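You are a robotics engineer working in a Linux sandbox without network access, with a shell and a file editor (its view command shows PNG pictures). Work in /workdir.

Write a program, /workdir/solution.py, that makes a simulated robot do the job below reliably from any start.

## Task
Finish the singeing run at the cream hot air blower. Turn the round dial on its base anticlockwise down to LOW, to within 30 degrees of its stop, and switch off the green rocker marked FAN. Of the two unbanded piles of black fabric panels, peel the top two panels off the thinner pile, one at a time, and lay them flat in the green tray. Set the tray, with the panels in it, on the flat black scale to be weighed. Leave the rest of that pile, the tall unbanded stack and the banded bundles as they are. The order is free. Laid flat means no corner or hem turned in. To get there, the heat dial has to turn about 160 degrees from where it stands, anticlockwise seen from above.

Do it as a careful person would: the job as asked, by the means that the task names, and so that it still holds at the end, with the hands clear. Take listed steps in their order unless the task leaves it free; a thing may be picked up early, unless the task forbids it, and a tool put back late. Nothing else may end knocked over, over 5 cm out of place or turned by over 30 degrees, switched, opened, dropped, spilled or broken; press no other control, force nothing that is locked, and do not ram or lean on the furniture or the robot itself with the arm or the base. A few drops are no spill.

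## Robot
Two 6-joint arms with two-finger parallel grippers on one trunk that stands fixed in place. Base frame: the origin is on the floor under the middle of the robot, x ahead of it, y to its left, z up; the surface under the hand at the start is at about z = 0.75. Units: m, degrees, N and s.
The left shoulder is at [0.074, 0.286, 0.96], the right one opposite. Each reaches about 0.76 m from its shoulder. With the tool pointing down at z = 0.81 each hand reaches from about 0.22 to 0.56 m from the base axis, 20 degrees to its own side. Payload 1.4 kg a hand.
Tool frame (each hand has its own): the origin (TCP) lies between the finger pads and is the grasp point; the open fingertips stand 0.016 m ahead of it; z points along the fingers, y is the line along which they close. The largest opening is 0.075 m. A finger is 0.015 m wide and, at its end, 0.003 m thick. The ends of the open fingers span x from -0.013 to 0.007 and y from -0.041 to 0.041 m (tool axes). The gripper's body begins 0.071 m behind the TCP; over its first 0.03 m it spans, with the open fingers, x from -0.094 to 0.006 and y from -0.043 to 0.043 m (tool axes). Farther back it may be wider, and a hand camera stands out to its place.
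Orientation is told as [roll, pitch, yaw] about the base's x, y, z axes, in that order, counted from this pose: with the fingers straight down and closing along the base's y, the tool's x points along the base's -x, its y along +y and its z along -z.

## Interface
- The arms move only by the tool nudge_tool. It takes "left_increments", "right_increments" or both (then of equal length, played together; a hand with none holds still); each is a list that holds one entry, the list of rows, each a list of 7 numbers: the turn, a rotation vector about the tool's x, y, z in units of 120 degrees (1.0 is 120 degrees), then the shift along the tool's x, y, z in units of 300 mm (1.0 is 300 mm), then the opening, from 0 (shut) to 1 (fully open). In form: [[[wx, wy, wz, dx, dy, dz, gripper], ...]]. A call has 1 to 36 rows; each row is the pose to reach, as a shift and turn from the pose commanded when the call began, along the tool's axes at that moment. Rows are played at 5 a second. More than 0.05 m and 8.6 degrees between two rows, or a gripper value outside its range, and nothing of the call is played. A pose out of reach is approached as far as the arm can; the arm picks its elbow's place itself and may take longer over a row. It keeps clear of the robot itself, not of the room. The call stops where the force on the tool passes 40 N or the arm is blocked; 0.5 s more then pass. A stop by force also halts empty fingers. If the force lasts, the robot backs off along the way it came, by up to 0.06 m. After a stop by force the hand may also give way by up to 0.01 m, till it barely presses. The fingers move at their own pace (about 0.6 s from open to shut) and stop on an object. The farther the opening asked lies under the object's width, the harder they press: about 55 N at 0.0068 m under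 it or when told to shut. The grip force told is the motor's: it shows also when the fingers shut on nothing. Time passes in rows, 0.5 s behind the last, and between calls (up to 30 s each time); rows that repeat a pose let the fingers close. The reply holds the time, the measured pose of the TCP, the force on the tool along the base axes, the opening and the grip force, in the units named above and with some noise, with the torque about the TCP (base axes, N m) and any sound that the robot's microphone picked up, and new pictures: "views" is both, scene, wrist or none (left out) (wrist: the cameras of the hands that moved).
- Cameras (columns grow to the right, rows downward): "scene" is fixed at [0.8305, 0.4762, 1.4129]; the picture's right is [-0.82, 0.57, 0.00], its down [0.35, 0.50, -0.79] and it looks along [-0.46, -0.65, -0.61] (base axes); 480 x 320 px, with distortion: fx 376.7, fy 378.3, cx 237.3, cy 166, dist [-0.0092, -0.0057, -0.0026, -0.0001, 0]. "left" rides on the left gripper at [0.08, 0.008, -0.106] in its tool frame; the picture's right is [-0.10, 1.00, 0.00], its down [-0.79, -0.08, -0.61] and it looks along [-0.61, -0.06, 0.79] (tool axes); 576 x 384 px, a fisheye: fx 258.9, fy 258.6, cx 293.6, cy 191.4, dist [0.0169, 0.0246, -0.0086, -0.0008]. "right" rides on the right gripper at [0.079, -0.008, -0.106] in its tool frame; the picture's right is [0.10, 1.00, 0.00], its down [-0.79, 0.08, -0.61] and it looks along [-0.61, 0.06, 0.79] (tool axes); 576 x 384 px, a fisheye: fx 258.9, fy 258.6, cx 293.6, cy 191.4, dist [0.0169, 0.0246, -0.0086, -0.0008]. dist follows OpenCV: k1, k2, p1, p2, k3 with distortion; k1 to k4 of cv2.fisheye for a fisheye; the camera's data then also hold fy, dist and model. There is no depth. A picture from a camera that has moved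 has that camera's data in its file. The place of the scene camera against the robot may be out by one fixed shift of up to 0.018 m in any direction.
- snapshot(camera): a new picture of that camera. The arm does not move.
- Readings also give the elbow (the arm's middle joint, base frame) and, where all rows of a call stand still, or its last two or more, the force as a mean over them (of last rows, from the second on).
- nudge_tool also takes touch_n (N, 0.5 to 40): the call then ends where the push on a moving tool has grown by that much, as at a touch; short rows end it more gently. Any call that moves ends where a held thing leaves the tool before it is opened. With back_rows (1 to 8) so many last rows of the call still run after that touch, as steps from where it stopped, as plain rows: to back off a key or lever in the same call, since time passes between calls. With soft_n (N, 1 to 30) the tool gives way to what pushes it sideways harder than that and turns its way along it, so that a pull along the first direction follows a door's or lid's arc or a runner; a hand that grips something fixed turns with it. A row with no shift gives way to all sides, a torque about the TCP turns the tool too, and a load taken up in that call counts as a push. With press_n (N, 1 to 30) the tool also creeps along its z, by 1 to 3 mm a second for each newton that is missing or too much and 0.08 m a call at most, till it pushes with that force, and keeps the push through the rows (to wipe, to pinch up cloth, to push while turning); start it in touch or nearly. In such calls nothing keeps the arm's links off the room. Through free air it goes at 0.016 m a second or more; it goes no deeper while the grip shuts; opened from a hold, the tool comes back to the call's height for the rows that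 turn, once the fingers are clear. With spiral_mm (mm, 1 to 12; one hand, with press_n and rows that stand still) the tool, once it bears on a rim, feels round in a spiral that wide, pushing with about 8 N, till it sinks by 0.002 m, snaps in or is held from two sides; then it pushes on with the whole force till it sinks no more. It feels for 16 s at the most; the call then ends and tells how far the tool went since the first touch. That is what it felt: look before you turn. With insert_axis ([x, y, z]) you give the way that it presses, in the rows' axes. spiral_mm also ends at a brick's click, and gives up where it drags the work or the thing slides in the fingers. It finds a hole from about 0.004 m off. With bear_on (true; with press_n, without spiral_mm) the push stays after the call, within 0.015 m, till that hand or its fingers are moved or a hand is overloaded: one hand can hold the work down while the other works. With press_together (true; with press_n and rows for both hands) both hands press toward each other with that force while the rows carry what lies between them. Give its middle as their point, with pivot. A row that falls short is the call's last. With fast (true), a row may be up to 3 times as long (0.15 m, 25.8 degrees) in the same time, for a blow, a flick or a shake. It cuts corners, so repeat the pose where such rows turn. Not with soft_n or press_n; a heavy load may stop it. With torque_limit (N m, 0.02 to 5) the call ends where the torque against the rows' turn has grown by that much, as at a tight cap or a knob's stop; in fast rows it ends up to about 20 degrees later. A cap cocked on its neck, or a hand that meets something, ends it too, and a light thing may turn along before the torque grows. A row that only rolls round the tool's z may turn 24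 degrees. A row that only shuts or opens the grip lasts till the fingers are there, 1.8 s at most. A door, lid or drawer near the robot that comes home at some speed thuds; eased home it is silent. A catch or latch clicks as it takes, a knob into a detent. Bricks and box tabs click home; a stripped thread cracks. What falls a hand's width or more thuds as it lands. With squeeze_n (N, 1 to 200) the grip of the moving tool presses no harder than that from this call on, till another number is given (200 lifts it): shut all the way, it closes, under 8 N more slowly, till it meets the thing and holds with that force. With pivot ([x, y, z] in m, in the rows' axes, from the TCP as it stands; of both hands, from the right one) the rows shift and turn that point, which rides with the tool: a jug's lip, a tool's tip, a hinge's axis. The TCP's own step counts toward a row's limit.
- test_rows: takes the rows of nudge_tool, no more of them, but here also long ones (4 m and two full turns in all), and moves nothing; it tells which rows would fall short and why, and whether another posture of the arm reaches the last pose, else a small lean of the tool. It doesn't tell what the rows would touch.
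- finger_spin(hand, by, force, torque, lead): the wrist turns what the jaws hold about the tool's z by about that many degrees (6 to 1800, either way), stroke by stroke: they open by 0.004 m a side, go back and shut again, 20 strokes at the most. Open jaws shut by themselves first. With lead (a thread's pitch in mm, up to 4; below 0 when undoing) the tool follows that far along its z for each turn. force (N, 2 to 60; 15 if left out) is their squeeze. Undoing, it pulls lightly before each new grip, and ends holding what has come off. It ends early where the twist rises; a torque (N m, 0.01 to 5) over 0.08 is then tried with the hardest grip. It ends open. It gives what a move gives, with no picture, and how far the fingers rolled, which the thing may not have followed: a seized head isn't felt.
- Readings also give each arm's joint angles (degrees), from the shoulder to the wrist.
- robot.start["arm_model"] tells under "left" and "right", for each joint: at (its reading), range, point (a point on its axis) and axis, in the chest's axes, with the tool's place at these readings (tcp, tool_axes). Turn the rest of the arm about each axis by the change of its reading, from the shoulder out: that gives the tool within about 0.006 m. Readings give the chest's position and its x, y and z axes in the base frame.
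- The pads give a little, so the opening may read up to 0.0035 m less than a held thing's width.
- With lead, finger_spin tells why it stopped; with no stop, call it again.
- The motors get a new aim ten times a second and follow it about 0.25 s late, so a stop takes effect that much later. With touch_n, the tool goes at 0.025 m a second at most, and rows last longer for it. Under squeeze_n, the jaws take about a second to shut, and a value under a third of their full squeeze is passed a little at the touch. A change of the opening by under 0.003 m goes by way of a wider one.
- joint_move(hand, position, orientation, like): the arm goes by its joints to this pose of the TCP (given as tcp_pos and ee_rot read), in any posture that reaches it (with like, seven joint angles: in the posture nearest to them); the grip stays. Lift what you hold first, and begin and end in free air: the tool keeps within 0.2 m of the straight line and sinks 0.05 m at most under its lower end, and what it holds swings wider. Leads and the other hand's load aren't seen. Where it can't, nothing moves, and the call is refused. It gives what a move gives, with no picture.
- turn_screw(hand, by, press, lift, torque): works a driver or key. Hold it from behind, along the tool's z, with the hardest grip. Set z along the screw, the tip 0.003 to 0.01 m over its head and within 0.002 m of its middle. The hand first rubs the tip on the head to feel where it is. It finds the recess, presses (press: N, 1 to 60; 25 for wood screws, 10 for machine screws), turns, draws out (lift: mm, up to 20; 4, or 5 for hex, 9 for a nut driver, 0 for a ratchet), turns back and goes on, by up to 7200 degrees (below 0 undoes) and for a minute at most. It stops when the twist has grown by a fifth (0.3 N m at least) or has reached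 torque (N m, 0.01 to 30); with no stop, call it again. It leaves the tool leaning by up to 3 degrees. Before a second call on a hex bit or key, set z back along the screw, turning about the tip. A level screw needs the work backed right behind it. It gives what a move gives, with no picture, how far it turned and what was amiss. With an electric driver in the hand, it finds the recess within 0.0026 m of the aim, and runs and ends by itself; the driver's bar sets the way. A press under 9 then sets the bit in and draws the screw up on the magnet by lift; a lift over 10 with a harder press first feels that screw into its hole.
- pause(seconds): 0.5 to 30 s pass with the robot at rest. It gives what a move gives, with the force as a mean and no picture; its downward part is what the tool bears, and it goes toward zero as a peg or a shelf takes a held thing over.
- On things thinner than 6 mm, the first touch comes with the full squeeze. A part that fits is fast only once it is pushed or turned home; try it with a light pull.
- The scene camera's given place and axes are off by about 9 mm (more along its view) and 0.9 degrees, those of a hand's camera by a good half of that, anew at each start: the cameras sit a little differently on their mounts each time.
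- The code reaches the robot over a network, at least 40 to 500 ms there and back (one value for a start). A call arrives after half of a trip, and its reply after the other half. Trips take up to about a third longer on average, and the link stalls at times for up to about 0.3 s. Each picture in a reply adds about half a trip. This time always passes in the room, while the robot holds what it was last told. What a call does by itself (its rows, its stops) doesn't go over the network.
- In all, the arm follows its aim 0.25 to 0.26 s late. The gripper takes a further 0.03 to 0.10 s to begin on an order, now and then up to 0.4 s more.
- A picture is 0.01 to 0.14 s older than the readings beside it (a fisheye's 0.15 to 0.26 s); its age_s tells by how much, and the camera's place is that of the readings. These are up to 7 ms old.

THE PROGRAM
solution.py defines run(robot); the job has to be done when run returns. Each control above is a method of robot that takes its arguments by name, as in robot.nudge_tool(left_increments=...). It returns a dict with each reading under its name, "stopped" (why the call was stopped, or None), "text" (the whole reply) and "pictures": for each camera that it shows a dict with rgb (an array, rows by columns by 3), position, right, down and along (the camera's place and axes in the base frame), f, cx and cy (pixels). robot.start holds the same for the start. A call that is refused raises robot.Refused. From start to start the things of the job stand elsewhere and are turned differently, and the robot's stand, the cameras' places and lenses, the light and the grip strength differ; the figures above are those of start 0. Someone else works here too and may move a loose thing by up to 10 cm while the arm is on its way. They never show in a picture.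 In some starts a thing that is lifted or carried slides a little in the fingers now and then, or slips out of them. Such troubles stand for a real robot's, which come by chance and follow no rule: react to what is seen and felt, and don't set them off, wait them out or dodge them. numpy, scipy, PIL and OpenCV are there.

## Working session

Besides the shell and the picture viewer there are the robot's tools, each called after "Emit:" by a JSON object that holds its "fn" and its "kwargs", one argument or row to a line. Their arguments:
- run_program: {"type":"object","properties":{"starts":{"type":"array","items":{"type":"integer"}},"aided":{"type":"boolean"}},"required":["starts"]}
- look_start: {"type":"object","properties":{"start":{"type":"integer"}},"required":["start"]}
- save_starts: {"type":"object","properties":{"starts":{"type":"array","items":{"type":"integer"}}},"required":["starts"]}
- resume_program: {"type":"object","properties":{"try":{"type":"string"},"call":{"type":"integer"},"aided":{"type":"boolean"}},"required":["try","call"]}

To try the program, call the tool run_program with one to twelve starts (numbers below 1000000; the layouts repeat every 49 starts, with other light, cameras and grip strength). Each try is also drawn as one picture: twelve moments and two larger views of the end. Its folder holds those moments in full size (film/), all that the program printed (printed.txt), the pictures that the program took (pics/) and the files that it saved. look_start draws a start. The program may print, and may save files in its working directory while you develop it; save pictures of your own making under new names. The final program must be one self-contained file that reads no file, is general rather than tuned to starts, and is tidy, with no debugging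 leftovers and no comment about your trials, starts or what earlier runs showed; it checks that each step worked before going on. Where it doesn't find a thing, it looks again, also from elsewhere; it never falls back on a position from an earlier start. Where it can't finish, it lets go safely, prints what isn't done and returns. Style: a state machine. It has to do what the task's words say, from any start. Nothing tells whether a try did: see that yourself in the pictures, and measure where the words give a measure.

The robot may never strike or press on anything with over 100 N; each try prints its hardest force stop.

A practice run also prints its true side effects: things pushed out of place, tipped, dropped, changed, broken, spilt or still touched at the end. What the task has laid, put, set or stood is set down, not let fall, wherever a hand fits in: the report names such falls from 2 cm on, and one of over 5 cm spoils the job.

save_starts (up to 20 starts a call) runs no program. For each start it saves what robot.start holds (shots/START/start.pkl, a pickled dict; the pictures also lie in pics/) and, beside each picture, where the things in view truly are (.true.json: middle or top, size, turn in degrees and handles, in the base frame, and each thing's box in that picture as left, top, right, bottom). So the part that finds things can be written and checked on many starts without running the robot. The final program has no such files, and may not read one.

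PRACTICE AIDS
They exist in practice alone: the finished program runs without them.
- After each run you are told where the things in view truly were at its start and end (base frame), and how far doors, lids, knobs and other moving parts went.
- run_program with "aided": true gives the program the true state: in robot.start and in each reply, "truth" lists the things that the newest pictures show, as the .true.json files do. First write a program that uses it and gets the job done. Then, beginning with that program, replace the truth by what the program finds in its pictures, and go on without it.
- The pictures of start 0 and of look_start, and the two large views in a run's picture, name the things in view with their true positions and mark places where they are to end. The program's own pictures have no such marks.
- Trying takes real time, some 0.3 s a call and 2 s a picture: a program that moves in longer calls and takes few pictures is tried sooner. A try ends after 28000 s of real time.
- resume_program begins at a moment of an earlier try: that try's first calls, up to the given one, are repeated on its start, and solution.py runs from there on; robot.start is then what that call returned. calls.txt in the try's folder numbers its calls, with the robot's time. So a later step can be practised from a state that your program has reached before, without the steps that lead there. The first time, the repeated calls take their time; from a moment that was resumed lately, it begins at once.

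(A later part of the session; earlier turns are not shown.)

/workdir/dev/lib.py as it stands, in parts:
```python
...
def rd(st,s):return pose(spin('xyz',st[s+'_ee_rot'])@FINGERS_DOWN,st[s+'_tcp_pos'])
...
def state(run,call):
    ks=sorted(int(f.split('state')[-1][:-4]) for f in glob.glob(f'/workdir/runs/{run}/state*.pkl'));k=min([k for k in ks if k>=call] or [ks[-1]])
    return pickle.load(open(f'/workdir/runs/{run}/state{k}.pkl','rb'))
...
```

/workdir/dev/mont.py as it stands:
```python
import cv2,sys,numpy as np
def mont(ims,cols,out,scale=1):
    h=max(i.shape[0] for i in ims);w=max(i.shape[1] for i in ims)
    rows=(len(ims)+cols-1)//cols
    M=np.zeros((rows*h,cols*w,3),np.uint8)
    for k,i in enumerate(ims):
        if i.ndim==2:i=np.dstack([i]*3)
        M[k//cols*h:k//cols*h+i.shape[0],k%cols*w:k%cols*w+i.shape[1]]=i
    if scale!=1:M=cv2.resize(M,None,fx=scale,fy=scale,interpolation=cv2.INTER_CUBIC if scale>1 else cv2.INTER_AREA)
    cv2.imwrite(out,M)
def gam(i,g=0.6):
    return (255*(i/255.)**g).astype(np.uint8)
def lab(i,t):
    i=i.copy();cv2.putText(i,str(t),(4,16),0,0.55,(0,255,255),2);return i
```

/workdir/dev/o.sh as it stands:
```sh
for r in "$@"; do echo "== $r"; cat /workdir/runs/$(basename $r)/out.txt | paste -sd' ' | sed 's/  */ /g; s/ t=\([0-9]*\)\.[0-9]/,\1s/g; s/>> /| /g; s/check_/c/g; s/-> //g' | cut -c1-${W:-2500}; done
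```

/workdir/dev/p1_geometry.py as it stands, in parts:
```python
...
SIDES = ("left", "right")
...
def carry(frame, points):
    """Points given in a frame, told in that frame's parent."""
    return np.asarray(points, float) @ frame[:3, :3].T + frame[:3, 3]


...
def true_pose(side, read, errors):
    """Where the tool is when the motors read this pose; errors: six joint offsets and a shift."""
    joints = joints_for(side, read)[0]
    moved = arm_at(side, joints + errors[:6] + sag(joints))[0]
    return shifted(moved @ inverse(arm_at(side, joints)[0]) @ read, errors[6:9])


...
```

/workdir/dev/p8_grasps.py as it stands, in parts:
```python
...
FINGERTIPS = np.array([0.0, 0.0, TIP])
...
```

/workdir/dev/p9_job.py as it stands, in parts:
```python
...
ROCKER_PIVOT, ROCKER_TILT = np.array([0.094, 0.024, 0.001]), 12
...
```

Emit:
{"fn": "run_program", "kwargs": {
  "starts": [9,101,103,105,106,109,110,112],
  "aided": true
}}

```text
start 9: the program ran to its end; ended at 365 s after 225 calls; force stops 0; side effects: none; picture: runs/028_start9/film.png
truly, at the start (base frame, m): heat dial middle [0.568, -0.24, 0.797], turned to 60.0 degrees (shut -110.0, open 110.0); black quarter panel middle [0.599, 0.052, 0.767], its own corners [[0.519, 0.105, 0.767], [0.507, 0.022, 0.767], [0.678, 0.001, 0.767], [0.659, 0.066, 0.767]], 100% lying open; done tray top [0.343, -0.137, 0.754], turned -115.0 degrees; black quarter panel middle [0.602, 0.051, 0.765], its own corners [[0.518, 0.096, 0.765], [0.514, 0.012, 0.765], [0.687, 0.008, 0.765], [0.661, 0.071, 0.765]], 100% lying open; green tray middle [0.343, -0.137, 0.785], turned -115.0 degrees; kitchen scale pan top [0.388, 0.2, 0.768], turned -90.0 degrees; fan switch middle [0.662, -0.216, 0.788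], turned to 12.0 degrees (shut -12.0, open 12.0); kitchen scale tare button middle [0.284, 0.145, 0.769], slid to -0.0 (shut 0.0, open 0.002); kitchen scale middle [0.37, 0.2, 0.759], turned -90.0 degrees; bag of panels middle [0.406, -0.779, 0.785]; black quarter panel middle [0.6, 0.05, 0.762], its own corners [[0.517, 0.098, 0.762], [0.51, 0.014, 0.762], [0.683, 0.004, 0.762], [0.659, 0.068, 0.762]], 100% lying open; black quarter panel middle [0.6, 0.05, 0.758], its own corners [[0.518, 0.099, 0.758], [0.51, 0.015, 0.758], [0.683, 0.003, 0.758], [0.66, 0.068, 0.758]], 100% lying open; black quarter panel middle [0.602, 0.05, 0.76], its own corners [[0.521, 0.101, 0.76], [0.511, 0.018, 0.76], [0.683, 0.001, 0.76], [0.662, 0.065, 0.76]], 100% lying open; black quarter panel middle [0.602, 0.051, 0.756], its own corners [[0.521, 0.101, 0.756], [0.511, 0.018, 0.756], [0.684, 0.002, 0.756], [0.662, 0.067, 0.756]], 100% lying open; black quarter panel middle [0.602, 0.05, 0.755], its own corners [[0.52, 0.099, 0.754], [0.512, 0.016, 0.755], [0.684, 0.003, 0.754], [0.662, 0.067, 0.755]], 100% lying open; black quarter panel middle [0.6, 0.05, 0.751], its own corners [[0.519, 0.1, 0.751], [0.509, 0.017, 0.751], [0.682, 0.001, 0.751], [0.66, 0.065, 0.751]], 100% lying open
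truly, at the end (base frame, m): heat dial middle [0.568, -0.24, 0.797], turned to -100.8 degrees (shut -110.0, open 110.0); black quarter panel middle [0.38, 0.19, 0.773], its own corners [[0.42, 0.276, 0.773], [0.336, 0.275, 0.773], [0.342, 0.104, 0.773], [0.404, 0.134, 0.773]], 100% lying open; done tray top [0.395, 0.192, 0.772], turned -90.0 degrees; black quarter panel middle [0.386, 0.192, 0.775], its own corners [[0.42, 0.281, 0.775], [0.336, 0.274, 0.775], [0.355, 0.103, 0.775], [0.414, 0.137, 0.775]], 100% lying open; green tray middle [0.395, 0.192, 0.803], turned -90.0 degrees; kitchen scale pan top [0.388, 0.2, 0.768], turned -90.0 degrees; fan switch middle [0.661, -0.216, 0.788], turned to -12.0 degrees (shut -12.0, open 12.0)
truly, parts that move: heat dial turns from -110 (shut) to 110 (open) degrees: 60 at the start, -100.8 to 60.1 on the way, -100.8 at the end; fan switch turns from -12 (shut) to 12 (open) degrees: 12 at the start, -12 to 12 on the way, -12 at the end; kitchen scale tare button slides from 0 (shut) to 2 (open) mm: -0 at the start, -0 to -0 on the way, -0 at the end; blower head turns from -12 (shut) to 20 (open) degrees: 0.1 at the start, 0.1 to 0.1 on the way, 0.1 at the end; heater switch turns from -12 (shut) to 12 (open) degrees: -12 at the start, -12 to -12 on the way, -12 at the end

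start 101: the program ran to its end; ended at 430 s after 243 calls; force stops 0; side effects: none; picture: runs/028_start101/film.png
truly, at the start (base frame, m): heat dial middle [0.568, -0.29, 0.797], turned to 60.0 degrees (shut -110.0, open 110.0); black quarter panel middle [0.599, 0.002, 0.767], its own corners [[0.519, 0.055, 0.767], [0.507, -0.028, 0.767], [0.678, -0.049, 0.767], [0.659, 0.016, 0.767]], 100% lying open; done tray top [0.365, -0.191, 0.754], turned -97.0 degrees; black quarter panel middle [0.602, 0.001, 0.765], its own corners [[0.518, 0.046, 0.765], [0.514, -0.038, 0.765], [0.687, -0.042, 0.765], [0.661, 0.021, 0.765]], 100% lying open; green tray middle [0.365, -0.191, 0.785], turned -97.0 degrees; kitchen scale pan top [0.388, 0.15, 0.768], turned -90.0 degrees; fan switch middle [0.662, -0.266, 0.788], turned to 12.0 degrees (shut -12.0, open 12.0); kitchen scale tare button middle [0.284, 0.095, 0.769], slid to -0.0 (shut 0.0, open 0.002); kitchen scale middle [0.37, 0.15, 0.759], turned -90.0 degrees; hot air blower middle [0.633, -0.368, 0.91], turned -90.0 degrees; black collar panel middle [0.645, -0.133, 0.814], its own corners [[0.562, -0.076, 0.813], [0.551, -0.169, 0.813], [0.698, -0.19, 0.814], [0.709, -0.095, 0.814]], 100% lying open; black collar panel middle [0.645, -0.132, 0.81], its own corners [[0.559, -0.082, 0.81], [0.554, -0.175, 0.81], [0.702, -0.186, 0.81], [0.707, -0.091, 0.81]], 100% lying open; black collar panel middle [0.647, -0.132, 0.812], its own corners [[0.56, -0.082, 0.812], [0.556, -0.176, 0.812], [0.704, -0.185, 0.812], [0.708, -0.09, 0.812]], 100% lying open; black collar panel middle [0.646, -0.132, 0.808], its own corners [[0.563, -0.076, 0.808], [0.553, -0.169, 0.808], [0.7, -0.189, 0.808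], [0.71, -0.094, 0.808]], 100% lying open; black collar panel middle [0.647, -0.133, 0.805], its own corners [[0.561, -0.08, 0.804], [0.554, -0.174, 0.804], [0.702, -0.188, 0.805], [0.709, -0.093, 0.805]], 100% lying open; black collar panel middle [0.648, -0.132, 0.806], its own corners [[0.566, -0.074, 0.806], [0.553, -0.167, 0.806], [0.7, -0.19, 0.806], [0.712, -0.096, 0.806]], 100% lying open
truly, at the end (base frame, m): heat dial middle [0.568, -0.29, 0.797], turned to -101.9 degrees (shut -110.0, open 110.0); black quarter panel middle [0.393, 0.146, 0.773], its own corners [[0.429, 0.233, 0.773], [0.345, 0.23, 0.773], [0.358, 0.058, 0.773], [0.418, 0.09, 0.773]], 100% lying open; done tray top [0.398, 0.148, 0.772], turned -90.0 degrees; black quarter panel middle [0.399, 0.145, 0.775], its own corners [[0.435, 0.232, 0.774], [0.351, 0.228, 0.775], [0.366, 0.056, 0.775], [0.426, 0.09, 0.775]], 100% lying open; green tray middle [0.398, 0.148, 0.803], turned -90.0 degrees; kitchen scale pan top [0.388, 0.15, 0.768], turned -90.0 degrees; fan switch middle [0.661, -0.266, 0.788], turned to -12.0 degrees (shut -12.0, open 12.0)
truly, parts that move: heat dial turns from -110 (shut) to 110 (open) degrees: 60 at the start, -101.9 to 60 on the way, -101.9 at the end; fan switch turns from -12 (shut) to 12 (open) degrees: 12 at the start, -12 to 12 on the way, -12 at the end; kitchen scale tare button slides from 0 (shut) to 2 (open) mm: -0 at the start, -0 to -0 on the way, -0 at the end; blower head turns from -12 (shut) to 20 (open) degrees: 0.1 at the start, 0.1 to 1 on the way, 1 at the end; heater switch turns from -12 (shut) to 12 (open) degrees: -12 at the start, -12 to -12 on the way, -12 at the end

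start 103: the program ran to its end; ended at 590 s after 267 calls; force stops 0; side effects: none; picture: runs/028_start103/film.png
truly, at the start (base frame, m): heat dial middle [0.618, -0.24, 0.797], turned to 60.0 degrees (shut -110.0, open 110.0); black quarter panel middle [0.649, 0.052, 0.767], its own corners [[0.569, 0.105, 0.767], [0.557, 0.022, 0.767], [0.728, 0.001, 0.767], [0.709, 0.066, 0.767]], 100% lying open; done tray top [0.414, -0.033, 0.754], turned 89.0 degrees; black quarter panel middle [0.652, 0.051, 0.765], its own corners [[0.568, 0.096, 0.765], [0.564, 0.012, 0.765], [0.737, 0.008, 0.765], [0.711, 0.071, 0.765]], 100% lying open; green tray middle [0.414, -0.033, 0.785], turned 89.0 degrees; kitchen scale pan top [0.438, 0.2, 0.768], turned -90.0 degrees; fan switch middle [0.712, -0.216, 0.788], turned to 12.0 degrees (shut -12.0, open 12.0); kitchen scale tare button middle [0.334, 0.145, 0.769], slid to -0.0 (shut 0.0, open 0.002); kitchen scale middle [0.42, 0.2, 0.759], turned -90.0 degrees; bag of panels middle [0.456, -0.779, 0.785]; empty plastic bag middle [0.265, -0.7, 0.636], its own corners [[0.243, -0.638, 0.563], [0.244, -0.764, 0.563], [0.289, -0.766, 0.563], [0.294, -0.633, 0.564]], 24% lying open
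truly, at the end (base frame, m): heat dial middle [0.618, -0.24, 0.797], turned to -110.0 degrees (shut -110.0, open 110.0); black quarter panel middle [0.442, 0.191, 0.773], its own corners [[0.482, 0.276, 0.773], [0.4, 0.276, 0.774], [0.4, 0.107, 0.773], [0.463, 0.133, 0.773]], 100% lying open; done tray top [0.442, 0.192, 0.772], turned 90.0 degrees; black quarter panel middle [0.452, 0.192, 0.776], its own corners [[0.474, 0.282, 0.776], [0.395, 0.27, 0.775], [0.429, 0.1, 0.775], [0.485, 0.14, 0.775]], 100% lying open; green tray middle [0.442, 0.192, 0.803], turned 90.0 degrees; kitchen scale pan top [0.438, 0.2, 0.768], turned -90.0 degrees; fan switch middle [0.711, -0.216, 0.788], turned to -12.0 degrees (shut -12.0, open 12.0)
truly, parts that move: heat dial turns from -110 (shut) to 110 (open) degrees: 60 at the start, -110 to 60 on the way, -110 at the end; fan switch turns from -12 (shut) to 12 (open) degrees: 12 at the start, -12 to 12 on the way, -12 at the end; kitchen scale tare button slides from 0 (shut) to 2 (open) mm: -0 at the start, -0 to -0 on the way, -0 at the end; blower head turns from -12 (shut) to 20 (open) degrees: 0.1 at the start, 0.1 to 0.1 on the way, 0.1 at the end; heater switch turns from -12 (shut) to 12 (open) degrees: -12 at the start, -12 to -12 on the way, -12 at the end

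start 105: the program ran to its end; ended at 384 s after 234 calls; force stops 0; side effects: none; picture: runs/028_start105/film.png
truly, at the start (base frame, m): heat dial middle [0.568, -0.24, 0.797], turned to 60.0 degrees (shut -110.0, open 110.0); black quarter panel middle [0.599, 0.052, 0.767], its own corners [[0.519, 0.105, 0.767], [0.507, 0.022, 0.767], [0.678, 0.001, 0.767], [0.659, 0.066, 0.767]], 100% lying open; done tray top [0.342, -0.192, 0.754], turned 86.0 degrees; black quarter panel middle [0.602, 0.051, 0.765], its own corners [[0.518, 0.096, 0.765], [0.514, 0.012, 0.765], [0.687, 0.008, 0.765], [0.661, 0.071, 0.765]], 100% lying open; green tray middle [0.342, -0.192, 0.785], turned 86.0 degrees; kitchen scale pan top [0.388, 0.2, 0.768], turned -90.0 degrees; fan switch middle [0.662, -0.216, 0.788], turned to 12.0 degrees (shut -12.0, open 12.0); kitchen scale tare button middle [0.284, 0.145, 0.769], slid to -0.0 (shut 0.0, open 0.002); kitchen scale middle [0.37, 0.2, 0.759], turned -90.0 degrees; bag of panels middle [0.406, -0.779, 0.785]; black quarter panel middle [0.6, 0.05, 0.762], its own corners [[0.517, 0.098, 0.762], [0.51, 0.014, 0.762], [0.683, 0.004, 0.762], [0.659, 0.068, 0.762]], 100% lying open; black quarter panel middle [0.6, 0.05, 0.758], its own corners [[0.518, 0.099, 0.758], [0.51, 0.015, 0.758], [0.683, 0.003, 0.758], [0.66, 0.068, 0.758]], 100% lying open; black quarter panel middle [0.602, 0.05, 0.76], its own corners [[0.521, 0.101, 0.76], [0.511, 0.018, 0.76], [0.683, 0.001, 0.76], [0.662, 0.065, 0.76]], 100% lying open; black quarter panel middle [0.602, 0.051, 0.756], its own corners [[0.521, 0.101, 0.756], [0.511, 0.018, 0.756], [0.684, 0.002, 0.756], [0.662, 0.067, 0.756]], 100% lying open; black quarter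 panel middle [0.602, 0.05, 0.755], its own corners [[0.52, 0.099, 0.754], [0.512, 0.016, 0.755], [0.684, 0.003, 0.754], [0.662, 0.067, 0.755]], 100% lying open; banded black bundle middle [0.6, 0.197, 0.788], turned -90.0 degrees
truly, at the end (base frame, m): heat dial middle [0.568, -0.24, 0.797], turned to -102.4 degrees (shut -110.0, open 110.0); black quarter panel middle [0.379, 0.198, 0.773], its own corners [[0.408, 0.286, 0.775], [0.325, 0.278, 0.773], [0.352, 0.108, 0.773], [0.409, 0.145, 0.773]], 100% lying open; done tray top [0.393, 0.192, 0.772], turned 90.0 degrees; black quarter panel middle [0.393, 0.192, 0.776], its own corners [[0.424, 0.281, 0.775], [0.341, 0.273, 0.775], [0.363, 0.103, 0.775], [0.421, 0.138, 0.774]], 100% lying open; green tray middle [0.393, 0.192, 0.803], turned 90.0 degrees; kitchen scale pan top [0.388, 0.2, 0.768], turned -90.0 degrees; fan switch middle [0.661, -0.216, 0.788], turned to -12.0 degrees (shut -12.0, open 12.0)
truly, parts that move: heat dial turns from -110 (shut) to 110 (open) degrees: 60 at the start, -102.4 to 60 on the way, -102.4 at the end; fan switch turns from -12 (shut) to 12 (open) degrees: 12 at the start, -12 to 12 on the way, -12 at the end; kitchen scale tare button slides from 0 (shut) to 2 (open) mm: -0 at the start, -0 to -0 on the way, -0 at the end; blower head turns from -12 (shut) to 20 (open) degrees: 0.1 at the start, 0.1 to 0.8 on the way, 0.8 at the end; heater switch turns from -12 (shut) to 12 (open) degrees: -12 at the start, -12 to -12 on the way, -12 at the end

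start 106: the program ran to its end; ended at 450 s after 265 calls; force stops 0; side effects: none; picture: runs/028_start106/film.png
truly, at the start (base frame, m): heat dial middle [0.568, -0.14, 0.797], turned to 60.0 degrees (shut -110.0, open 110.0); black quarter panel middle [0.599, 0.152, 0.767], its own corners [[0.519, 0.205, 0.767], [0.507, 0.122, 0.767], [0.678, 0.101, 0.767], [0.659, 0.166, 0.767]], 100% lying open; done tray top [0.363, 0.095, 0.754], turned -3.0 degrees; black quarter panel middle [0.602, 0.151, 0.765], its own corners [[0.518, 0.196, 0.765], [0.514, 0.112, 0.765], [0.687, 0.108, 0.765], [0.661, 0.171, 0.765]], 100% lying open; green tray middle [0.363, 0.095, 0.785], turned -3.0 degrees; kitchen scale pan top [0.388, 0.3, 0.768], turned -90.0 degrees; fan switch middle [0.662, -0.116, 0.788], turned to 12.0 degrees (shut -12.0, open 12.0); kitchen scale tare button middle [0.284, 0.245, 0.769], slid to -0.0 (shut 0.0, open 0.002); kitchen scale middle [0.37, 0.3, 0.759], turned -90.0 degrees; bag of panels middle [0.406, -0.679, 0.785]; rubber band middle [0.512, -0.607, 0.751]; black quarter panel middle [0.601, 0.15, 0.764], its own corners [[0.519, 0.198, 0.763], [0.511, 0.115, 0.763], [0.684, 0.103, 0.764], [0.661, 0.167, 0.764]], 100% lying open; black quarter panel middle [0.602, 0.15, 0.76], its own corners [[0.521, 0.201, 0.76], [0.511, 0.118, 0.76], [0.683, 0.101, 0.76], [0.662, 0.165, 0.76]], 100% lying open; banded black bundle middle [0.6, 0.297, 0.788], turned -90.0 degrees; black quarter panel middle [0.602, 0.15, 0.755], its own corners [[0.52, 0.199, 0.754], [0.512, 0.116, 0.755], [0.684, 0.103, 0.754], [0.662, 0.167, 0.755]], 100% lying open; black quarter panel middle [0.6, 0.15, 0.751], its own corners [[0.519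, 0.2, 0.751], [0.509, 0.117, 0.751], [0.682, 0.101, 0.751], [0.66, 0.165, 0.751]], 100% lying open
truly, at the end (base frame, m): heat dial middle [0.568, -0.14, 0.797], turned to -100.4 degrees (shut -110.0, open 110.0); black quarter panel middle [0.39, 0.295, 0.773], its own corners [[0.415, 0.386, 0.773], [0.333, 0.372, 0.773], [0.365, 0.203, 0.773], [0.422, 0.242, 0.773]], 100% lying open; done tray top [0.395, 0.301, 0.772], turned -89.0 degrees; black quarter panel middle [0.392, 0.297, 0.776], its own corners [[0.427, 0.384, 0.774], [0.343, 0.38, 0.774], [0.359, 0.208, 0.775], [0.419, 0.242, 0.775]], 100% lying open; green tray middle [0.395, 0.301, 0.803], turned -89.0 degrees; kitchen scale pan top [0.388, 0.3, 0.768], turned -90.0 degrees; fan switch middle [0.661, -0.116, 0.788], turned to -12.0 degrees (shut -12.0, open 12.0)
truly, parts that move: heat dial turns from -110 (shut) to 110 (open) degrees: 60 at the start, -100.4 to 60 on the way, -100.4 at the end; fan switch turns from -12 (shut) to 12 (open) degrees: 12 at the start, -12 to 12 on the way, -12 at the end; kitchen scale tare button slides from 0 (shut) to 2 (open) mm: -0 at the start, -0 to -0 on the way, -0 at the end; blower head turns from -12 (shut) to 20 (open) degrees: 0.1 at the start, 0.1 to 0.1 on the way, 0.1 at the end; heater switch turns from -12 (shut) to 12 (open) degrees: -12 at the start, -12 to -12 on the way, -12 at the end

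start 109: the program ran to its end; ended at 417 s after 239 calls; force stops 0; side effects: none; picture: runs/028_start109/film.png
truly, at the start (base frame, m): heat dial middle [0.568, -0.29, 0.797], turned to 60.0 degrees (shut -110.0, open 110.0); black quarter panel middle [0.599, 0.002, 0.767], its own corners [[0.519, 0.055, 0.767], [0.507, -0.028, 0.767], [0.678, -0.049, 0.767], [0.659, 0.016, 0.767]], 100% lying open; done tray top [0.37, -0.129, 0.754], turned -96.0 degrees; black quarter panel middle [0.602, 0.001, 0.765], its own corners [[0.518, 0.046, 0.765], [0.514, -0.038, 0.765], [0.687, -0.042, 0.765], [0.661, 0.021, 0.765]], 100% lying open; green tray middle [0.37, -0.129, 0.785], turned -96.0 degrees; kitchen scale pan top [0.388, 0.15, 0.768], turned -90.0 degrees; fan switch middle [0.662, -0.266, 0.788], turned to 12.0 degrees (shut -12.0, open 12.0); kitchen scale tare button middle [0.284, 0.095, 0.769], slid to -0.0 (shut 0.0, open 0.002); kitchen scale middle [0.37, 0.15, 0.759], turned -90.0 degrees; banded black bundle middle [0.6, 0.147, 0.788], turned -90.0 degrees; black quarter panel middle [0.602, 0.0, 0.76], its own corners [[0.521, 0.051, 0.76], [0.511, -0.032, 0.76], [0.683, -0.049, 0.76], [0.662, 0.015, 0.76]], 100% lying open; black quarter panel middle [0.602, 0.001, 0.756], its own corners [[0.521, 0.051, 0.756], [0.511, -0.032, 0.756], [0.684, -0.048, 0.756], [0.662, 0.017, 0.756]], 100% lying open; black quarter panel middle [0.6, 0.0, 0.751], its own corners [[0.519, 0.05, 0.751], [0.509, -0.033, 0.751], [0.682, -0.049, 0.751], [0.66, 0.015, 0.751]], 100% lying open; black quarter panel middle [0.603, 0.003, 0.753], its own corners [[0.52, 0.05, 0.753], [0.514, -0.034, 0.753], [0.687, -0.042, 0.753], [0.663, 0.021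, 0.753]], 100% lying open; bag of panels middle [0.406, -0.829, 0.785]; white rubber band middle [0.555, 0.273, 0.786]
truly, at the end (base frame, m): heat dial middle [0.568, -0.29, 0.797], turned to -103.5 degrees (shut -110.0, open 110.0); black quarter panel middle [0.387, 0.152, 0.773], its own corners [[0.434, 0.234, 0.773], [0.351, 0.241, 0.773], [0.341, 0.07, 0.773], [0.405, 0.093, 0.773]], 100% lying open; done tray top [0.392, 0.149, 0.772], turned -90.0 degrees; black quarter panel middle [0.398, 0.147, 0.775], its own corners [[0.432, 0.236, 0.775], [0.348, 0.229, 0.775], [0.366, 0.058, 0.774], [0.425, 0.092, 0.774]], 100% lying open; green tray middle [0.392, 0.149, 0.803], turned -90.0 degrees; kitchen scale pan top [0.388, 0.15, 0.768], turned -90.0 degrees; fan switch middle [0.661, -0.266, 0.788], turned to -12.0 degrees (shut -12.0, open 12.0)
truly, parts that move: heat dial turns from -110 (shut) to 110 (open) degrees: 60 at the start, -103.5 to 60 on the way, -103.5 at the end; fan switch turns from -12 (shut) to 12 (open) degrees: 12 at the start, -12 to 12 on the way, -12 at the end; kitchen scale tare button slides from 0 (shut) to 2 (open) mm: -0 at the start, -0 to -0 on the way, -0 at the end; blower head turns from -12 (shut) to 20 (open) degrees: 0.1 at the start, 0.1 to 0.9 on the way, 0.9 at the end; heater switch turns from -12 (shut) to 12 (open) degrees: -12 at the start, -12 to -12 on the way, -12 at the end

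start 110: the program ran to its end; ended at 367 s after 228 calls; force stops 0; side effects: none; picture: runs/028_start110/film.png
truly, at the start (base frame, m): heat dial middle [0.568, -0.24, 0.797], turned to 60.0 degrees (shut -110.0, open 110.0); black quarter panel middle [0.599, 0.052, 0.767], its own corners [[0.519, 0.105, 0.767], [0.507, 0.022, 0.767], [0.678, 0.001, 0.767], [0.659, 0.066, 0.767]], 100% lying open; done tray top [0.365, -0.085, 0.754], turned 76.0 degrees; black quarter panel middle [0.602, 0.051, 0.765], its own corners [[0.518, 0.096, 0.765], [0.514, 0.012, 0.765], [0.687, 0.008, 0.765], [0.661, 0.071, 0.765]], 100% lying open; green tray middle [0.365, -0.085, 0.785], turned 76.0 degrees; kitchen scale pan top [0.388, 0.2, 0.768], turned -90.0 degrees; fan switch middle [0.662, -0.216, 0.788], turned to 12.0 degrees (shut -12.0, open 12.0); kitchen scale tare button middle [0.284, 0.145, 0.769], slid to -0.0 (shut 0.0, open 0.002); kitchen scale middle [0.37, 0.2, 0.759], turned -90.0 degrees; bag of panels middle [0.406, -0.779, 0.785]; banded black bundle middle [0.6, 0.197, 0.788], turned -90.0 degrees; black quarter panel middle [0.6, 0.05, 0.762], its own corners [[0.517, 0.098, 0.762], [0.51, 0.014, 0.762], [0.683, 0.004, 0.762], [0.659, 0.068, 0.762]], 100% lying open; black quarter panel middle [0.601, 0.05, 0.764], its own corners [[0.519, 0.098, 0.763], [0.511, 0.015, 0.763], [0.684, 0.003, 0.764], [0.661, 0.067, 0.764]], 100% lying open; black quarter panel middle [0.6, 0.05, 0.758], its own corners [[0.518, 0.099, 0.758], [0.51, 0.015, 0.758], [0.683, 0.003, 0.758], [0.66, 0.068, 0.758]], 100% lying open; black quarter panel middle [0.602, 0.05, 0.76], its own corners [[0.521, 0.101, 0.76], [0.511, 0.018, 0.76],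 [0.683, 0.001, 0.76], [0.662, 0.065, 0.76]], 100% lying open; black quarter panel middle [0.602, 0.05, 0.755], its own corners [[0.52, 0.099, 0.754], [0.512, 0.016, 0.755], [0.684, 0.003, 0.754], [0.662, 0.067, 0.755]], 100% lying open
truly, at the end (base frame, m): heat dial middle [0.568, -0.24, 0.797], turned to -100.9 degrees (shut -110.0, open 110.0); black quarter panel middle [0.378, 0.19, 0.773], its own corners [[0.428, 0.271, 0.773], [0.344, 0.28, 0.773], [0.33, 0.109, 0.773], [0.394, 0.131, 0.773]], 100% lying open; done tray top [0.394, 0.195, 0.772], turned 90.0 degrees; black quarter panel middle [0.39, 0.193, 0.775], its own corners [[0.423, 0.281, 0.774], [0.34, 0.273, 0.774], [0.358, 0.104, 0.775], [0.417, 0.138, 0.775]], 100% lying open; green tray middle [0.394, 0.195, 0.803], turned 90.0 degrees; kitchen scale pan top [0.388, 0.2, 0.768], turned -90.0 degrees; fan switch middle [0.661, -0.216, 0.788], turned to -12.0 degrees (shut -12.0, open 12.0)
truly, parts that move: heat dial turns from -110 (shut) to 110 (open) degrees: 60 at the start, -100.9 to 60 on the way, -100.9 at the end; fan switch turns from -12 (shut) to 12 (open) degrees: 12 at the start, -12 to 12 on the way, -12 at the end; kitchen scale tare button slides from 0 (shut) to 2 (open) mm: -0 at the start, -0 to -0 on the way, -0 at the end; blower head turns from -12 (shut) to 20 (open) degrees: 0.1 at the start, 0.1 to 0.1 on the way, 0.1 at the end; heater switch turns from -12 (shut) to 12 (open) degrees: -12 at the start, -12 to -12 on the way, -12 at the end

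start 112: the program ran to its end; ended at 419 s after 241 calls; force stops 0; side effects: none; picture: runs/028_start112/film.png
truly, at the start (base frame, m): heat dial middle [0.568, -0.29, 0.797], turned to 60.0 degrees (shut -110.0, open 110.0); black quarter panel middle [0.599, 0.002, 0.767], its own corners [[0.519, 0.055, 0.767], [0.507, -0.028, 0.767], [0.678, -0.049, 0.767], [0.659, 0.016, 0.767]], 100% lying open; done tray top [0.374, -0.253, 0.754], turned -94.0 degrees; black quarter panel middle [0.602, 0.001, 0.765], its own corners [[0.518, 0.046, 0.765], [0.514, -0.038, 0.765], [0.687, -0.042, 0.765], [0.661, 0.021, 0.765]], 100% lying open; green tray middle [0.374, -0.253, 0.785], turned -94.0 degrees; kitchen scale pan top [0.388, 0.15, 0.768], turned -90.0 degrees; fan switch middle [0.662, -0.266, 0.788], turned to 12.0 degrees (shut -12.0, open 12.0); kitchen scale middle [0.37, 0.15, 0.759], turned -90.0 degrees; kitchen scale tare button middle [0.284, 0.095, 0.769], slid to -0.0 (shut 0.0, open 0.002); white rubber band middle [0.555, 0.273, 0.786]; banded black panel middle [0.599, 0.267, 0.821], its own corners [[0.513, 0.306, 0.821], [0.52, 0.222, 0.824], [0.686, 0.231, 0.821], [0.656, 0.292, 0.821]], 100% lying open; banded black panel middle [0.6, 0.265, 0.819], its own corners [[0.513, 0.305, 0.819], [0.514, 0.221, 0.819], [0.687, 0.227, 0.819], [0.657, 0.288, 0.819]], 100% lying open; banded black panel middle [0.6, 0.265, 0.817], its own corners [[0.512, 0.304, 0.817], [0.514, 0.22, 0.817], [0.687, 0.227, 0.817], [0.657, 0.288, 0.817]], 100% lying open; banded black panel middle [0.6, 0.264, 0.816], its own corners [[0.513, 0.304, 0.815], [0.514, 0.22, 0.815], [0.687, 0.226, 0.815], [0.657, 0.287, 0.815]], 100% lying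 open; banded black panel middle [0.6, 0.264, 0.814], its own corners [[0.513, 0.305, 0.813], [0.513, 0.221, 0.813], [0.686, 0.226, 0.814], [0.657, 0.288, 0.814]], 100% lying open; banded black panel middle [0.6, 0.265, 0.812], its own corners [[0.513, 0.304, 0.812], [0.514, 0.22, 0.812], [0.687, 0.228, 0.812], [0.657, 0.289, 0.812]], 100% lying open
truly, at the end (base frame, m): heat dial middle [0.568, -0.29, 0.797], turned to -97.7 degrees (shut -110.0, open 110.0); black quarter panel middle [0.403, 0.146, 0.773], its own corners [[0.435, 0.235, 0.773], [0.352, 0.227, 0.773], [0.371, 0.057, 0.773], [0.431, 0.091, 0.773]], 100% lying open; done tray top [0.399, 0.148, 0.772], turned -90.0 degrees; black quarter panel middle [0.4, 0.14, 0.776], its own corners [[0.426, 0.23, 0.776], [0.343, 0.216, 0.773], [0.377, 0.049, 0.775], [0.432, 0.088, 0.775]], 100% lying open; green tray middle [0.399, 0.148, 0.803], turned -90.0 degrees; kitchen scale pan top [0.388, 0.15, 0.768], turned -90.0 degrees; fan switch middle [0.661, -0.266, 0.788], turned to -12.0 degrees (shut -12.0, open 12.0)
truly, parts that move: heat dial turns from -110 (shut) to 110 (open) degrees: 60 at the start, -97.7 to 60 on the way, -97.7 at the end; fan switch turns from -12 (shut) to 12 (open) degrees: 12 at the start, -12 to 12 on the way, -12 at the end; kitchen scale tare button slides from 0 (shut) to 2 (open) mm: -0 at the start, -0 to -0 on the way, -0 at the end; blower head turns from -12 (shut) to 20 (open) degrees: 0.1 at the start, 0.1 to 0.8 on the way, 0.8 at the end; heater switch turns from -12 (shut) to 12 (open) degrees: -12 at the start, -12 to -12 on the way, -12 at the end
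```

```bash
cd /workdir/dev; W=1500 bash o.sh /workdir/runs/028* | sed 's/,[0-9]*s / /g'
```

```text
== /workdir/runs/028_start101
| survey #1 found | cpanels #46 in tray 0 0.0 too few | peel #50 [w57 F7 g2.7] held | lay #64 [tray 0.47 0.48] [tray 0.64 0.64] laid | cpanels #74 in tray 1 0.0 too few | peel #78 [w59 F7 g3.0] held | lay #90 [tray 0.53 0.53] [tray 0.63 0.63] laid | cpanels #103 in tray 1 0.0 flat | ctray #107 off | take_tray #114 [tray 0.22 0.25] [tray 0.54 0.53] held | carry_tray #123 [0] [0] [0] [0] [0] [0] [0] [2] [2] there | set_tray_down #154 down | ctray #157 [display 1.05] on | cdial #164 [dial 0.33 168] high | turn_dial #168 turned | cdial #200 [dial 0.43 8] low | cfan #203 [fan 0.82 0.56] on | press_fan #206 pressed | cfan #215 [fan 0.81 0.61] on | press_fan #218 pressed | cfan #225 [fan 0.81 0.57] on | press_fan #228 # 231 {'heard': 'click'} pressed | cfan #234 [fan 0.52 0.84] off
== /workdir/runs/028_start103
| survey #1 found | cpanels #46 in tray 0 0.0 too few | peel #50 [w54 F6 g3.3] held | lay #62 [tray 0.53 0.53] [tray 0.40 0.42] laid | cpanels #73 in tray 1 0.0 too few | peel #77 [w53 F8 g9.7] [eased 9.0] [eased 9.5] [eased 9.6] held | lay #97 [tray 0.55 0.53] [tray 0.39 0.45] laid | cpanels #111 in tray 1 0.05 flat | ctray #115 off | take_tray #122 [tray 0.51 0.57] [tray 0.38 0.43] held | carry_tray #130 [0] [0] [6] [6] [6] [6] there | set_tray_down #155 down | ctray #158 [display 1.01] on | cdial #164 [dial 0.40 174] high | turn_dial #168 turned | cdial #203 [dial 0.40 2] low | cfan #206 [fan 0.81 0.53] on | press_fan #209 pressed | cfan #217 [fan 0.84 0.41] on | press_fan #220 pressed | cfan #232 [fan 0.80 0.53] on | press_fan #235 pressed | cfan #247 [fan 0.83 0.44] on | press_fan #250 # 255 {'heard': 'click'} pressed | cfan #258 [fan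 0.52 0.82] off
== /workdir/runs/028_start105
| survey #1 found | cpanels #46 in tray 0 0.0 too few | peel #53 [w57 F7 g2.7] held | lay #69 [tray 0.45 0.45] [tray 0.70 0.69] laid | cpanels #79 in tray 1 0.0 too few | peel #86 [w57 F6 g2.8] held | lay #101 [tray 0.44 0.44] [tray 0.64 0.64] laid | cpanels #113 in tray 2 0.03 flat | ctray #117 off | take_tray #124 [tray 0.53 0.56] [tray 0.59 0.59] held | carry_tray #132 [0] [0] [0] [0] [0] [0] [0] [0] [0] [0] there | set_tray_down #171 down | ctray #174 [display 1.05] on | cdial #180 [dial 0.44 172] high | turn_dial #184 turned | cdial #213 [dial 0.48 4] low | cfan #216 [fan 0.81 0.64] on | press_fan #219 # 222 {'heard': 'click'} pressed | cfan #225 [fan 0.58 0.84] off
== /workdir/runs/028_start106
| survey #1 found | cpanels #46 in tray 0 0.04 too few | peel #50 [w57 F6 g12.6] [eased 12.4] [eased 0.0] missed | peel #70 [w53 F6 g11.8] [eased 11.8] [eased 0.0] missed | peel #87 [w60 F6 g11.5] [eased 11.1] [eased 11.4] held | lay #106 [tray 0.37 0.40] [tray 0.31 0.38] laid | cpanels #115 in tray 1 0.03 too few | peel #118 [w60 F5 g13.1] [eased 3.4] held | lay #132 [tray 0.53 0.53] [tray 0.32 0.38] laid | cpanels #141 in tray 1 0.05 flat | ctray #144 off | take_tray #150 [tray 0.55 0.57] [tray 0.30 0.36] held | carry_tray #158 [2] [6] [6] [6] [6] [6] there | set_tray_down #180 down | ctray #183 [display 1.01] on | cdial #192 [dial 0.33 158] high | turn_dial #195 turned | cdial #228 [dial 0.49 20] high | turn_dial #231 turned | cdial #242 [dial 0.51 8] low | cfan #245 [fan 0.85 0.56] on | press_fan #248 # 253 {'heard': 'click'} pressed | cfan #256 [fan 0.48 0.78] off
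== /workdir/runs/028_start109
| survey #1 found | cpanels #46 in tray 0 0.0 too few | peel #50 [w57 F8 g11.3] [eased 3.2] held | lay #64 [tray 0.54 0.56] [tray 0.55 0.52] laid | cpanels #77 in tray 1 0.0 too few | peel #81 [w59 F8 g11.9] [eased 11.6] [eased 11.2] held | lay #97 [tray 0.53 0.54] [tray 0.52 0.49] laid | cpanels #107 in tray 2 0.0 flat | ctray #111 off | take_tray #118 [tray 0.54 0.58] [tray 0.51 0.53] held | carry_tray #126 [0] [0] [0] [0] [0] [0] [0] there | set_tray_down #158 down | ctray #161 [display 1.04] on | cdial #167 [dial 0.35 170] high | turn_dial #171 turned | cdial #202 [dial 0.42 4] low | cfan #205 [fan 0.81 0.63] on | press_fan #208 pressed | cfan #215 [fan 0.81 0.65] on | press_fan #218 # 227 {'heard': 'click'} pressed | cfan #230 [fan 0.58 0.84] off
== /workdir/runs/028_start110
| survey #1 found | cpanels #46 in tray 0 0.0 too few | peel #50 [w57 F6 g3.0] held | lay #65 [tray 0.52 0.52] [tray 0.53 0.57] laid | cpanels #77 in tray 1 0.0 too few | peel #81 [w57 F6 g3.0] held | lay #99 [tray 0.54 0.54] [tray 0.52 0.57] laid | cpanels #109 in tray 2 0.0 flat | ctray #113 off | take_tray #120 [tray 0.52 0.59] [tray 0.57 0.59] held | carry_tray #128 [0] [0] [0] [0] [0] [0] [0] [0] there | set_tray_down #161 down | ctray #164 [display 1.03] on | cdial #170 [dial 0.40 170] high | turn_dial #174 turned | cdial #207 [dial 0.38 8] low | cfan #210 [fan 0.83 0.53] on | press_fan #213 # 216 {'heard': 'click'} pressed | cfan #219 [fan 0.58 0.85] off
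== /workdir/runs/028_start112
| survey #1 found | cpanels #46 in tray 0 0.0 too few | peel #53 [w57 F6 g9.9] [eased 9.9] [eased 9.6] [eased 10.2] held | lay #71 [tray 0.43 0.43] [tray 0.74 0.74] laid | cpanels #81 in tray 1 0.0 too few | peel #88 [w57 F6 g2.8] held | lay #105 [tray 0.42 0.42] [tray 0.69 0.68] laid | cpanels #117 in tray 1 0.0 flat | ctray #124 off | take_tray #131 [tray 0.19 0.24] [tray 0.49 0.49] held | carry_tray #140 [0] [0] [0] [0] [0] [0] [0] [0] [0] [0] there | set_tray_down #175 down | ctray #178 [display 1.01] on | cdial #185 [dial 0.39 168] high | turn_dial #189 turned | cdial #220 [dial 0.39 14] low | cfan #223 [fan 0.76 0.67] on | press_fan #226 # 229 {'heard': 'click'} pressed | cfan #232 [fan 0.40 0.80] off
== /workdir/runs/028_start9
| survey #1 found | cpanels #46 in tray 0 0.0 too few | peel #50 [w57 F6 g2.8] held | lay #64 [tray 0.52 0.52] [tray 0.61 0.62] laid | cpanels #77 in tray 1 0.0 too few | peel #81 [w57 F7 g2.9] held | lay #95 [tray 0.50 0.50] [tray 0.62 0.61] laid | cpanels #105 in tray 1 0.01 flat | ctray #109 off | take_tray #116 [tray 0.50 0.55] [tray 0.64 0.64] held | carry_tray #124 [0] [0] [0] [0] [0] [0] [0] [6] [6] there | set_tray_down #158 down | ctray #161 [display 1.08] on | cdial #167 [dial 0.41 172] high | turn_dial #171 turned | cdial #204 [dial 0.51 8] low | cfan #207 [fan 0.82 0.58] on | press_fan #210 # 213 {'heard': 'click'} pressed | cfan #216 [fan 0.56 0.84] off
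```

```bash
cd /workdir/dev; cat > events.py <<'EOF'
from lib import *
for run in sorted(os.path.basename(r) for a in sys.argv[1:] for r in glob.glob('/workdir/runs/'+a)):
    try:L=pickle.load(open(f'/workdir/runs/{run}/log.pkl','rb'));M=pickle.load(open(f'/workdir/runs/{run}/marks.pkl','rb'))
    except Exception:continue
    st=lambda k:([n for c,n in M if c<=k] or ['-'])[-1]
    last={};o=[];F=(0,0)
    for k,(n,kw,r) in enumerate(L):
        for s in SIDES:
            if s+'_force' in r:F=max(F,(round(np.linalg.norm(r[s+'_force'])),k))
        for t in r.get('truth') or []:
            nm=t['name']
            if nm in('green tray','kitchen scale','hot air blower'):
                p=np.array(t['centre'])
                if nm in last and np.linalg.norm(p-last[nm][1])>.0035 and not(nm=='green tray' and st(k) in('carry_tray','set_tray_down')):o.append(f'{nm[-6:]} #{last[nm][0]}-{k} {st(k)} {((p-last[nm][1])*1000).round()}')
                last[nm]=(k,p)
            if nm=='blower head':
                if nm in last and abs(t['now']-last[nm][1])>.15:o.append(f"head #{last[nm][0]}-{k} {st(k)} {t['now']}")
                last[nm]=(k,t['now'])
    print(run,f'Fmax {F[0]} #{F[1]} {st(F[1])};','; '.join(o)[:600])
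EOF
python3 events.py '01[4-9]*' '028*'; for a in "101 r 206 234" "103 r 209 258" "109 r 208 230"; do set -- $a; echo $1; python3 calls.py 028_start$1 $2 $3 $4 d | grep -E ' n(1[0-9]|[89]) .*g0\.' | cut -c1-120; done
```

```text
015_start2 Fmax 15 #242 peel; 
015_start9 Fmax 15 #276 peel;  scale #356-357 carry_tray [ 4. 36.  0.];  scale #357-358 carry_tray [ 3. 35.  0.];  scale #358-359 carry_tray [  9. 129.   0.];  scale #359-360 carry_tray [ 0. 16.  0.];  scale #360-361 carry_tray [0. 4. 0.]
016_start27 Fmax 17 #119 peel; 
016_start30 Fmax 12 #18 survey; 
016_start32 Fmax 13 #158 carry_tray; 
018_start15 Fmax 2 #0 -; 
018_start30 Fmax 1 #0 -; 
018_start9 Fmax 1 #0 -; 
019_start15 Fmax 12 #40 survey; head #19-206 check_fan 0.8
019_start30 Fmax 31 #380 carry_tray; 
019_start9 Fmax 36 #154 carry_tray; n tray #156-157 check_tray [-68. 296. 266.]; n tray #206-207 check_tray [ 198. -319. -134.]; n tray #207-208 check_tray [ 45. -11. -88.]; n tray #208-209 check_tray [ -2. -37.   0.]; n tray #210-211 check_tray [-6. 53. 10.]
028_start101 Fmax 17 #150 carry_tray; head #110-237 check_fan 1.0
028_start103 Fmax 12 #77 peel; 
028_start105 Fmax 15 #58 peel; head #113-228 check_fan 0.8
028_start106 Fmax 14 #122 peel; 
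028_start109 Fmax 15 #56 peel; head #107-233 check_fan 0.9
028_start110 Fmax 14 #58 peel; 
028_start112 Fmax 17 #103 peel; head #185-235 check_fan 0.8
028_start9 Fmax 14 #74 lay; n tray #122-123 take_tray [-4.  1.  1.]
101
212 361s n12 [ 639.7 -269.5  783.3] l10 s50.6 [2 1 0] g0.0/34 -101.9 11.9  
218 377s n11 [ 648.  -271.3  821.2] l24 s-45.0 [-6 -1  2] g0.0/34 -101.9 11.9  
222 384s n15 [ 639.5 -272.6  785.2] l26 s-46.9 [4 0 1] g0.0/34 -101.9 12.0  
231 405s n17 [ 636.7 -271.   783.2] l9 s52.8 [5 1 0] g0.0/38 -101.9 -12.0  
103
209 459s n12 [ 699.4 -214.   825.9] l25 s-45.3 [-7 -2  1] g0.0/42 -110.0 12.0  
214 468s n13 [ 686.7 -217.9  784. ] l26 s-46.3 [ 9  3 -1] g0.0/41 -110.0 12.0  
229 502s n15 [ 682.3 -219.9  783.2] l10 s50.3 [6 1 0] g0.0/36 -110.0 12.0  
235 522s n12 [ 699.1 -217.6  824.6] l25 s-45.2 [-7 -1  2] g0.2/39 -110.0 12.0  
244 536s n17 [ 681.7 -222.1  783.5] l27 s-46.6 [ 5  2 -1] g0.2/39 -110.0 12.0  
250 552s n12 [ 699.9 -211.6  825.5] l25 s-45.3 [-7 -1  1] g0.1/36 -110.0 12.0  
109
212 368s n12 [ 637.9 -265.6  780.7] l10 s51.1 [4 1 0] g0.1/46 -103.5 12.0  
218 384s n12 [ 650.5 -266.4  826.5] l11 s-43.4 [-8 -2  1] g0.0/46 -103.5 12.0  
227 395s n15 [ 634.6 -270.9  781.2] l13 s-45.7 [6 1 1] g0.0/46 -103.5 -12.0  
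```

```bash
cd /workdir/dev; python3 - <<'EOF'
from lib import *
for run in sorted(glob.glob('/workdir/runs/028*'))+sorted(glob.glob('/workdir/runs/019*')):
    run=os.path.basename(run);L=pickle.load(open(f'/workdir/runs/{run}/log.pkl','rb'));M=pickle.load(open(f'/workdir/runs/{run}/marks.pkl','rb'));E=pickle.load(open(f'/workdir/runs/{run}/errors.pkl','rb'))
    for (c,n),(c2,_) in zip(M,M[1:]):
        if n!='press_fan':continue
        B=state(run,c-1)[1]['blower'];P=carry(B,ROCKER_PIVOT);s='right' if 'right_increments' in L[c2-1][1] else 'left'
        tip=lambda k:((carry(true_pose(s,rd(L[k][2],s),E[s]),FINGERTIPS)-P)@B[:3,:3]*1000).round()
        t=[t for e in L[:c] for t in e[2].get('truth') or [] if t['name']=='fan switch'][0];T=true_pose(s,rd(L[c2-4][2],s),E[s])
        print(run[4:],s[0],'est-true',((P-t['centre'])*1000).round(),'z',(T[:3,2]@B[:3,:3]).round(2),'y',(T[:3,1]@B[:3,:3]).round(2),'before',tip(c2-4),'after',tip(c2-3),np.round(L[c2-3][2][s+'_force']),L[c2-3][2].get('heard'))
print(t)
EOF
```

```text
start101 r est-true [-2. -2.  0.] z [ 0.7  -0.32 -0.64] y [ 0.67 -0.03  0.74] before [-9. -0. 14.] after [-21.  -1.  -5.] [ 2.  1. -0.] None
start101 r est-true [-2. -5.  0.] z [ 0.81 -0.14 -0.58] y [-0.4   0.58 -0.71] before [-7.  0. 15.] after [-21.  -1.  -3.] [4. 0. 1.] None
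start101 r est-true [-1. -4. -2.] z [ 0.69 -0.32 -0.65] y [ 0.68 -0.03  0.74] before [-9.  1. 15.] after [-25.  -1.  -3.] [ 5.  1. -0.] click
start103 r est-true [-5. -0.  0.] z [ 0.81 -0.14 -0.57] y [-0.4   0.58 -0.71] before [-8. -0. 14.] after [-20.  -2.  -4.] [ 9.  3. -1.] None
start103 r est-true [-4. -2.  0.] z [ 0.69 -0.32 -0.64] y [ 0.67 -0.03  0.74] before [-8.  0. 15.] after [-26.  -2.  -5.] [ 6.  1. -0.] None
start103 r est-true [-4. -3. -2.] z [ 0.8  -0.15 -0.58] y [-0.41  0.58 -0.71] before [-10.  -0.  11.] after [-26.  -3.  -2.] [ 5.  2. -1.] None
start103 r est-true [-3. -1. -2.] z [ 0.81 -0.14 -0.57] y [-0.4   0.58 -0.71] before [-7. -1. 15.] after [-27.  -3.  -3.] [5. 2. 2.] click
start105 r est-true [-1.  4. -2.] z [ 0.62 -0.35 -0.7 ] y [-0.45  0.57 -0.69] before [-8. -0. 14.] after [-14.  -1.   1.] [10.  6.  1.] click
start106 r est-true [-1. -2.  0.] z [ 0.7  -0.32 -0.64] y [-0.28  0.7  -0.66] before [-7. -0. 14.] after [-18.  -2.  -3.] [6. 4. 2.] click
start109 r est-true [-3.  2. -2.] z [ 0.7  -0.32 -0.64] y [ 0.67 -0.03  0.74] before [-9. -1. 15.] after [-21.  -2.  -5.] [4. 1. 0.] None
start109 r est-true [-3. -2.  0.] z [ 0.59 -0.41 -0.7 ] y [-0.4   0.61 -0.69] before [-7. -0. 14.] after [-24.  -3.  -7.] [6. 1. 1.] click
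start110 r est-true [-4.  2.  0.] z [ 0.62 -0.35 -0.7 ] y [-0.45  0.57 -0.69] before [-8. -0. 14.] after [-18.  -2.  -4.] [6. 3. 2.] click
start112 r est-true [-6. -6.  0.] z [ 0.59 -0.41 -0.7 ] y [-0.4   0.61 -0.69] before [-8. -0. 15.] after [-18.  -0.  -5.] [9. 2. 1.] click
start9 r est-true [-1.  6. -4.] z [ 0.69 -0.32 -0.64] y [ 0.67 -0.03  0.74] before [-8. -0. 14.] after [-11.  -1.   4.] [5. 1. 0.] click
start15 r est-true [-9.  0.  6.] z [ 0.55 -0.46 -0.7 ] y [-0.35  0.64 -0.69] before [-7.  0. 16.] after [-13.   0.  -2.] [ 4. -2.  1.] click
start30 l est-true [-3.  4. -2.] z [ 0.61 -0.37 -0.7 ] y [ 0.72 -0.12  0.69] before [-9. -0. 15.] after [-11.   1.   4.] [ 8.  0. -1.] click
start9 r est-true [-1.  4. -2.] z [ 0.69 -0.33 -0.65] y [ 0.68 -0.03  0.73] before [-7.  1. 15.] after [-13.   0.   2.] [4. 2. 0.] click
{'name': 'fan switch', 'centre': [0.662, -0.216, 0.788], 'handles': [[0.671, -0.216, 0.791]], 'moves': 'turns', 'axis': [0.0, 1.0, 0.0], 'pivot': [0.662, -0.216, 0.786], 'now': 12.0, 'shut_open': [-12.0, 12.0]}
```

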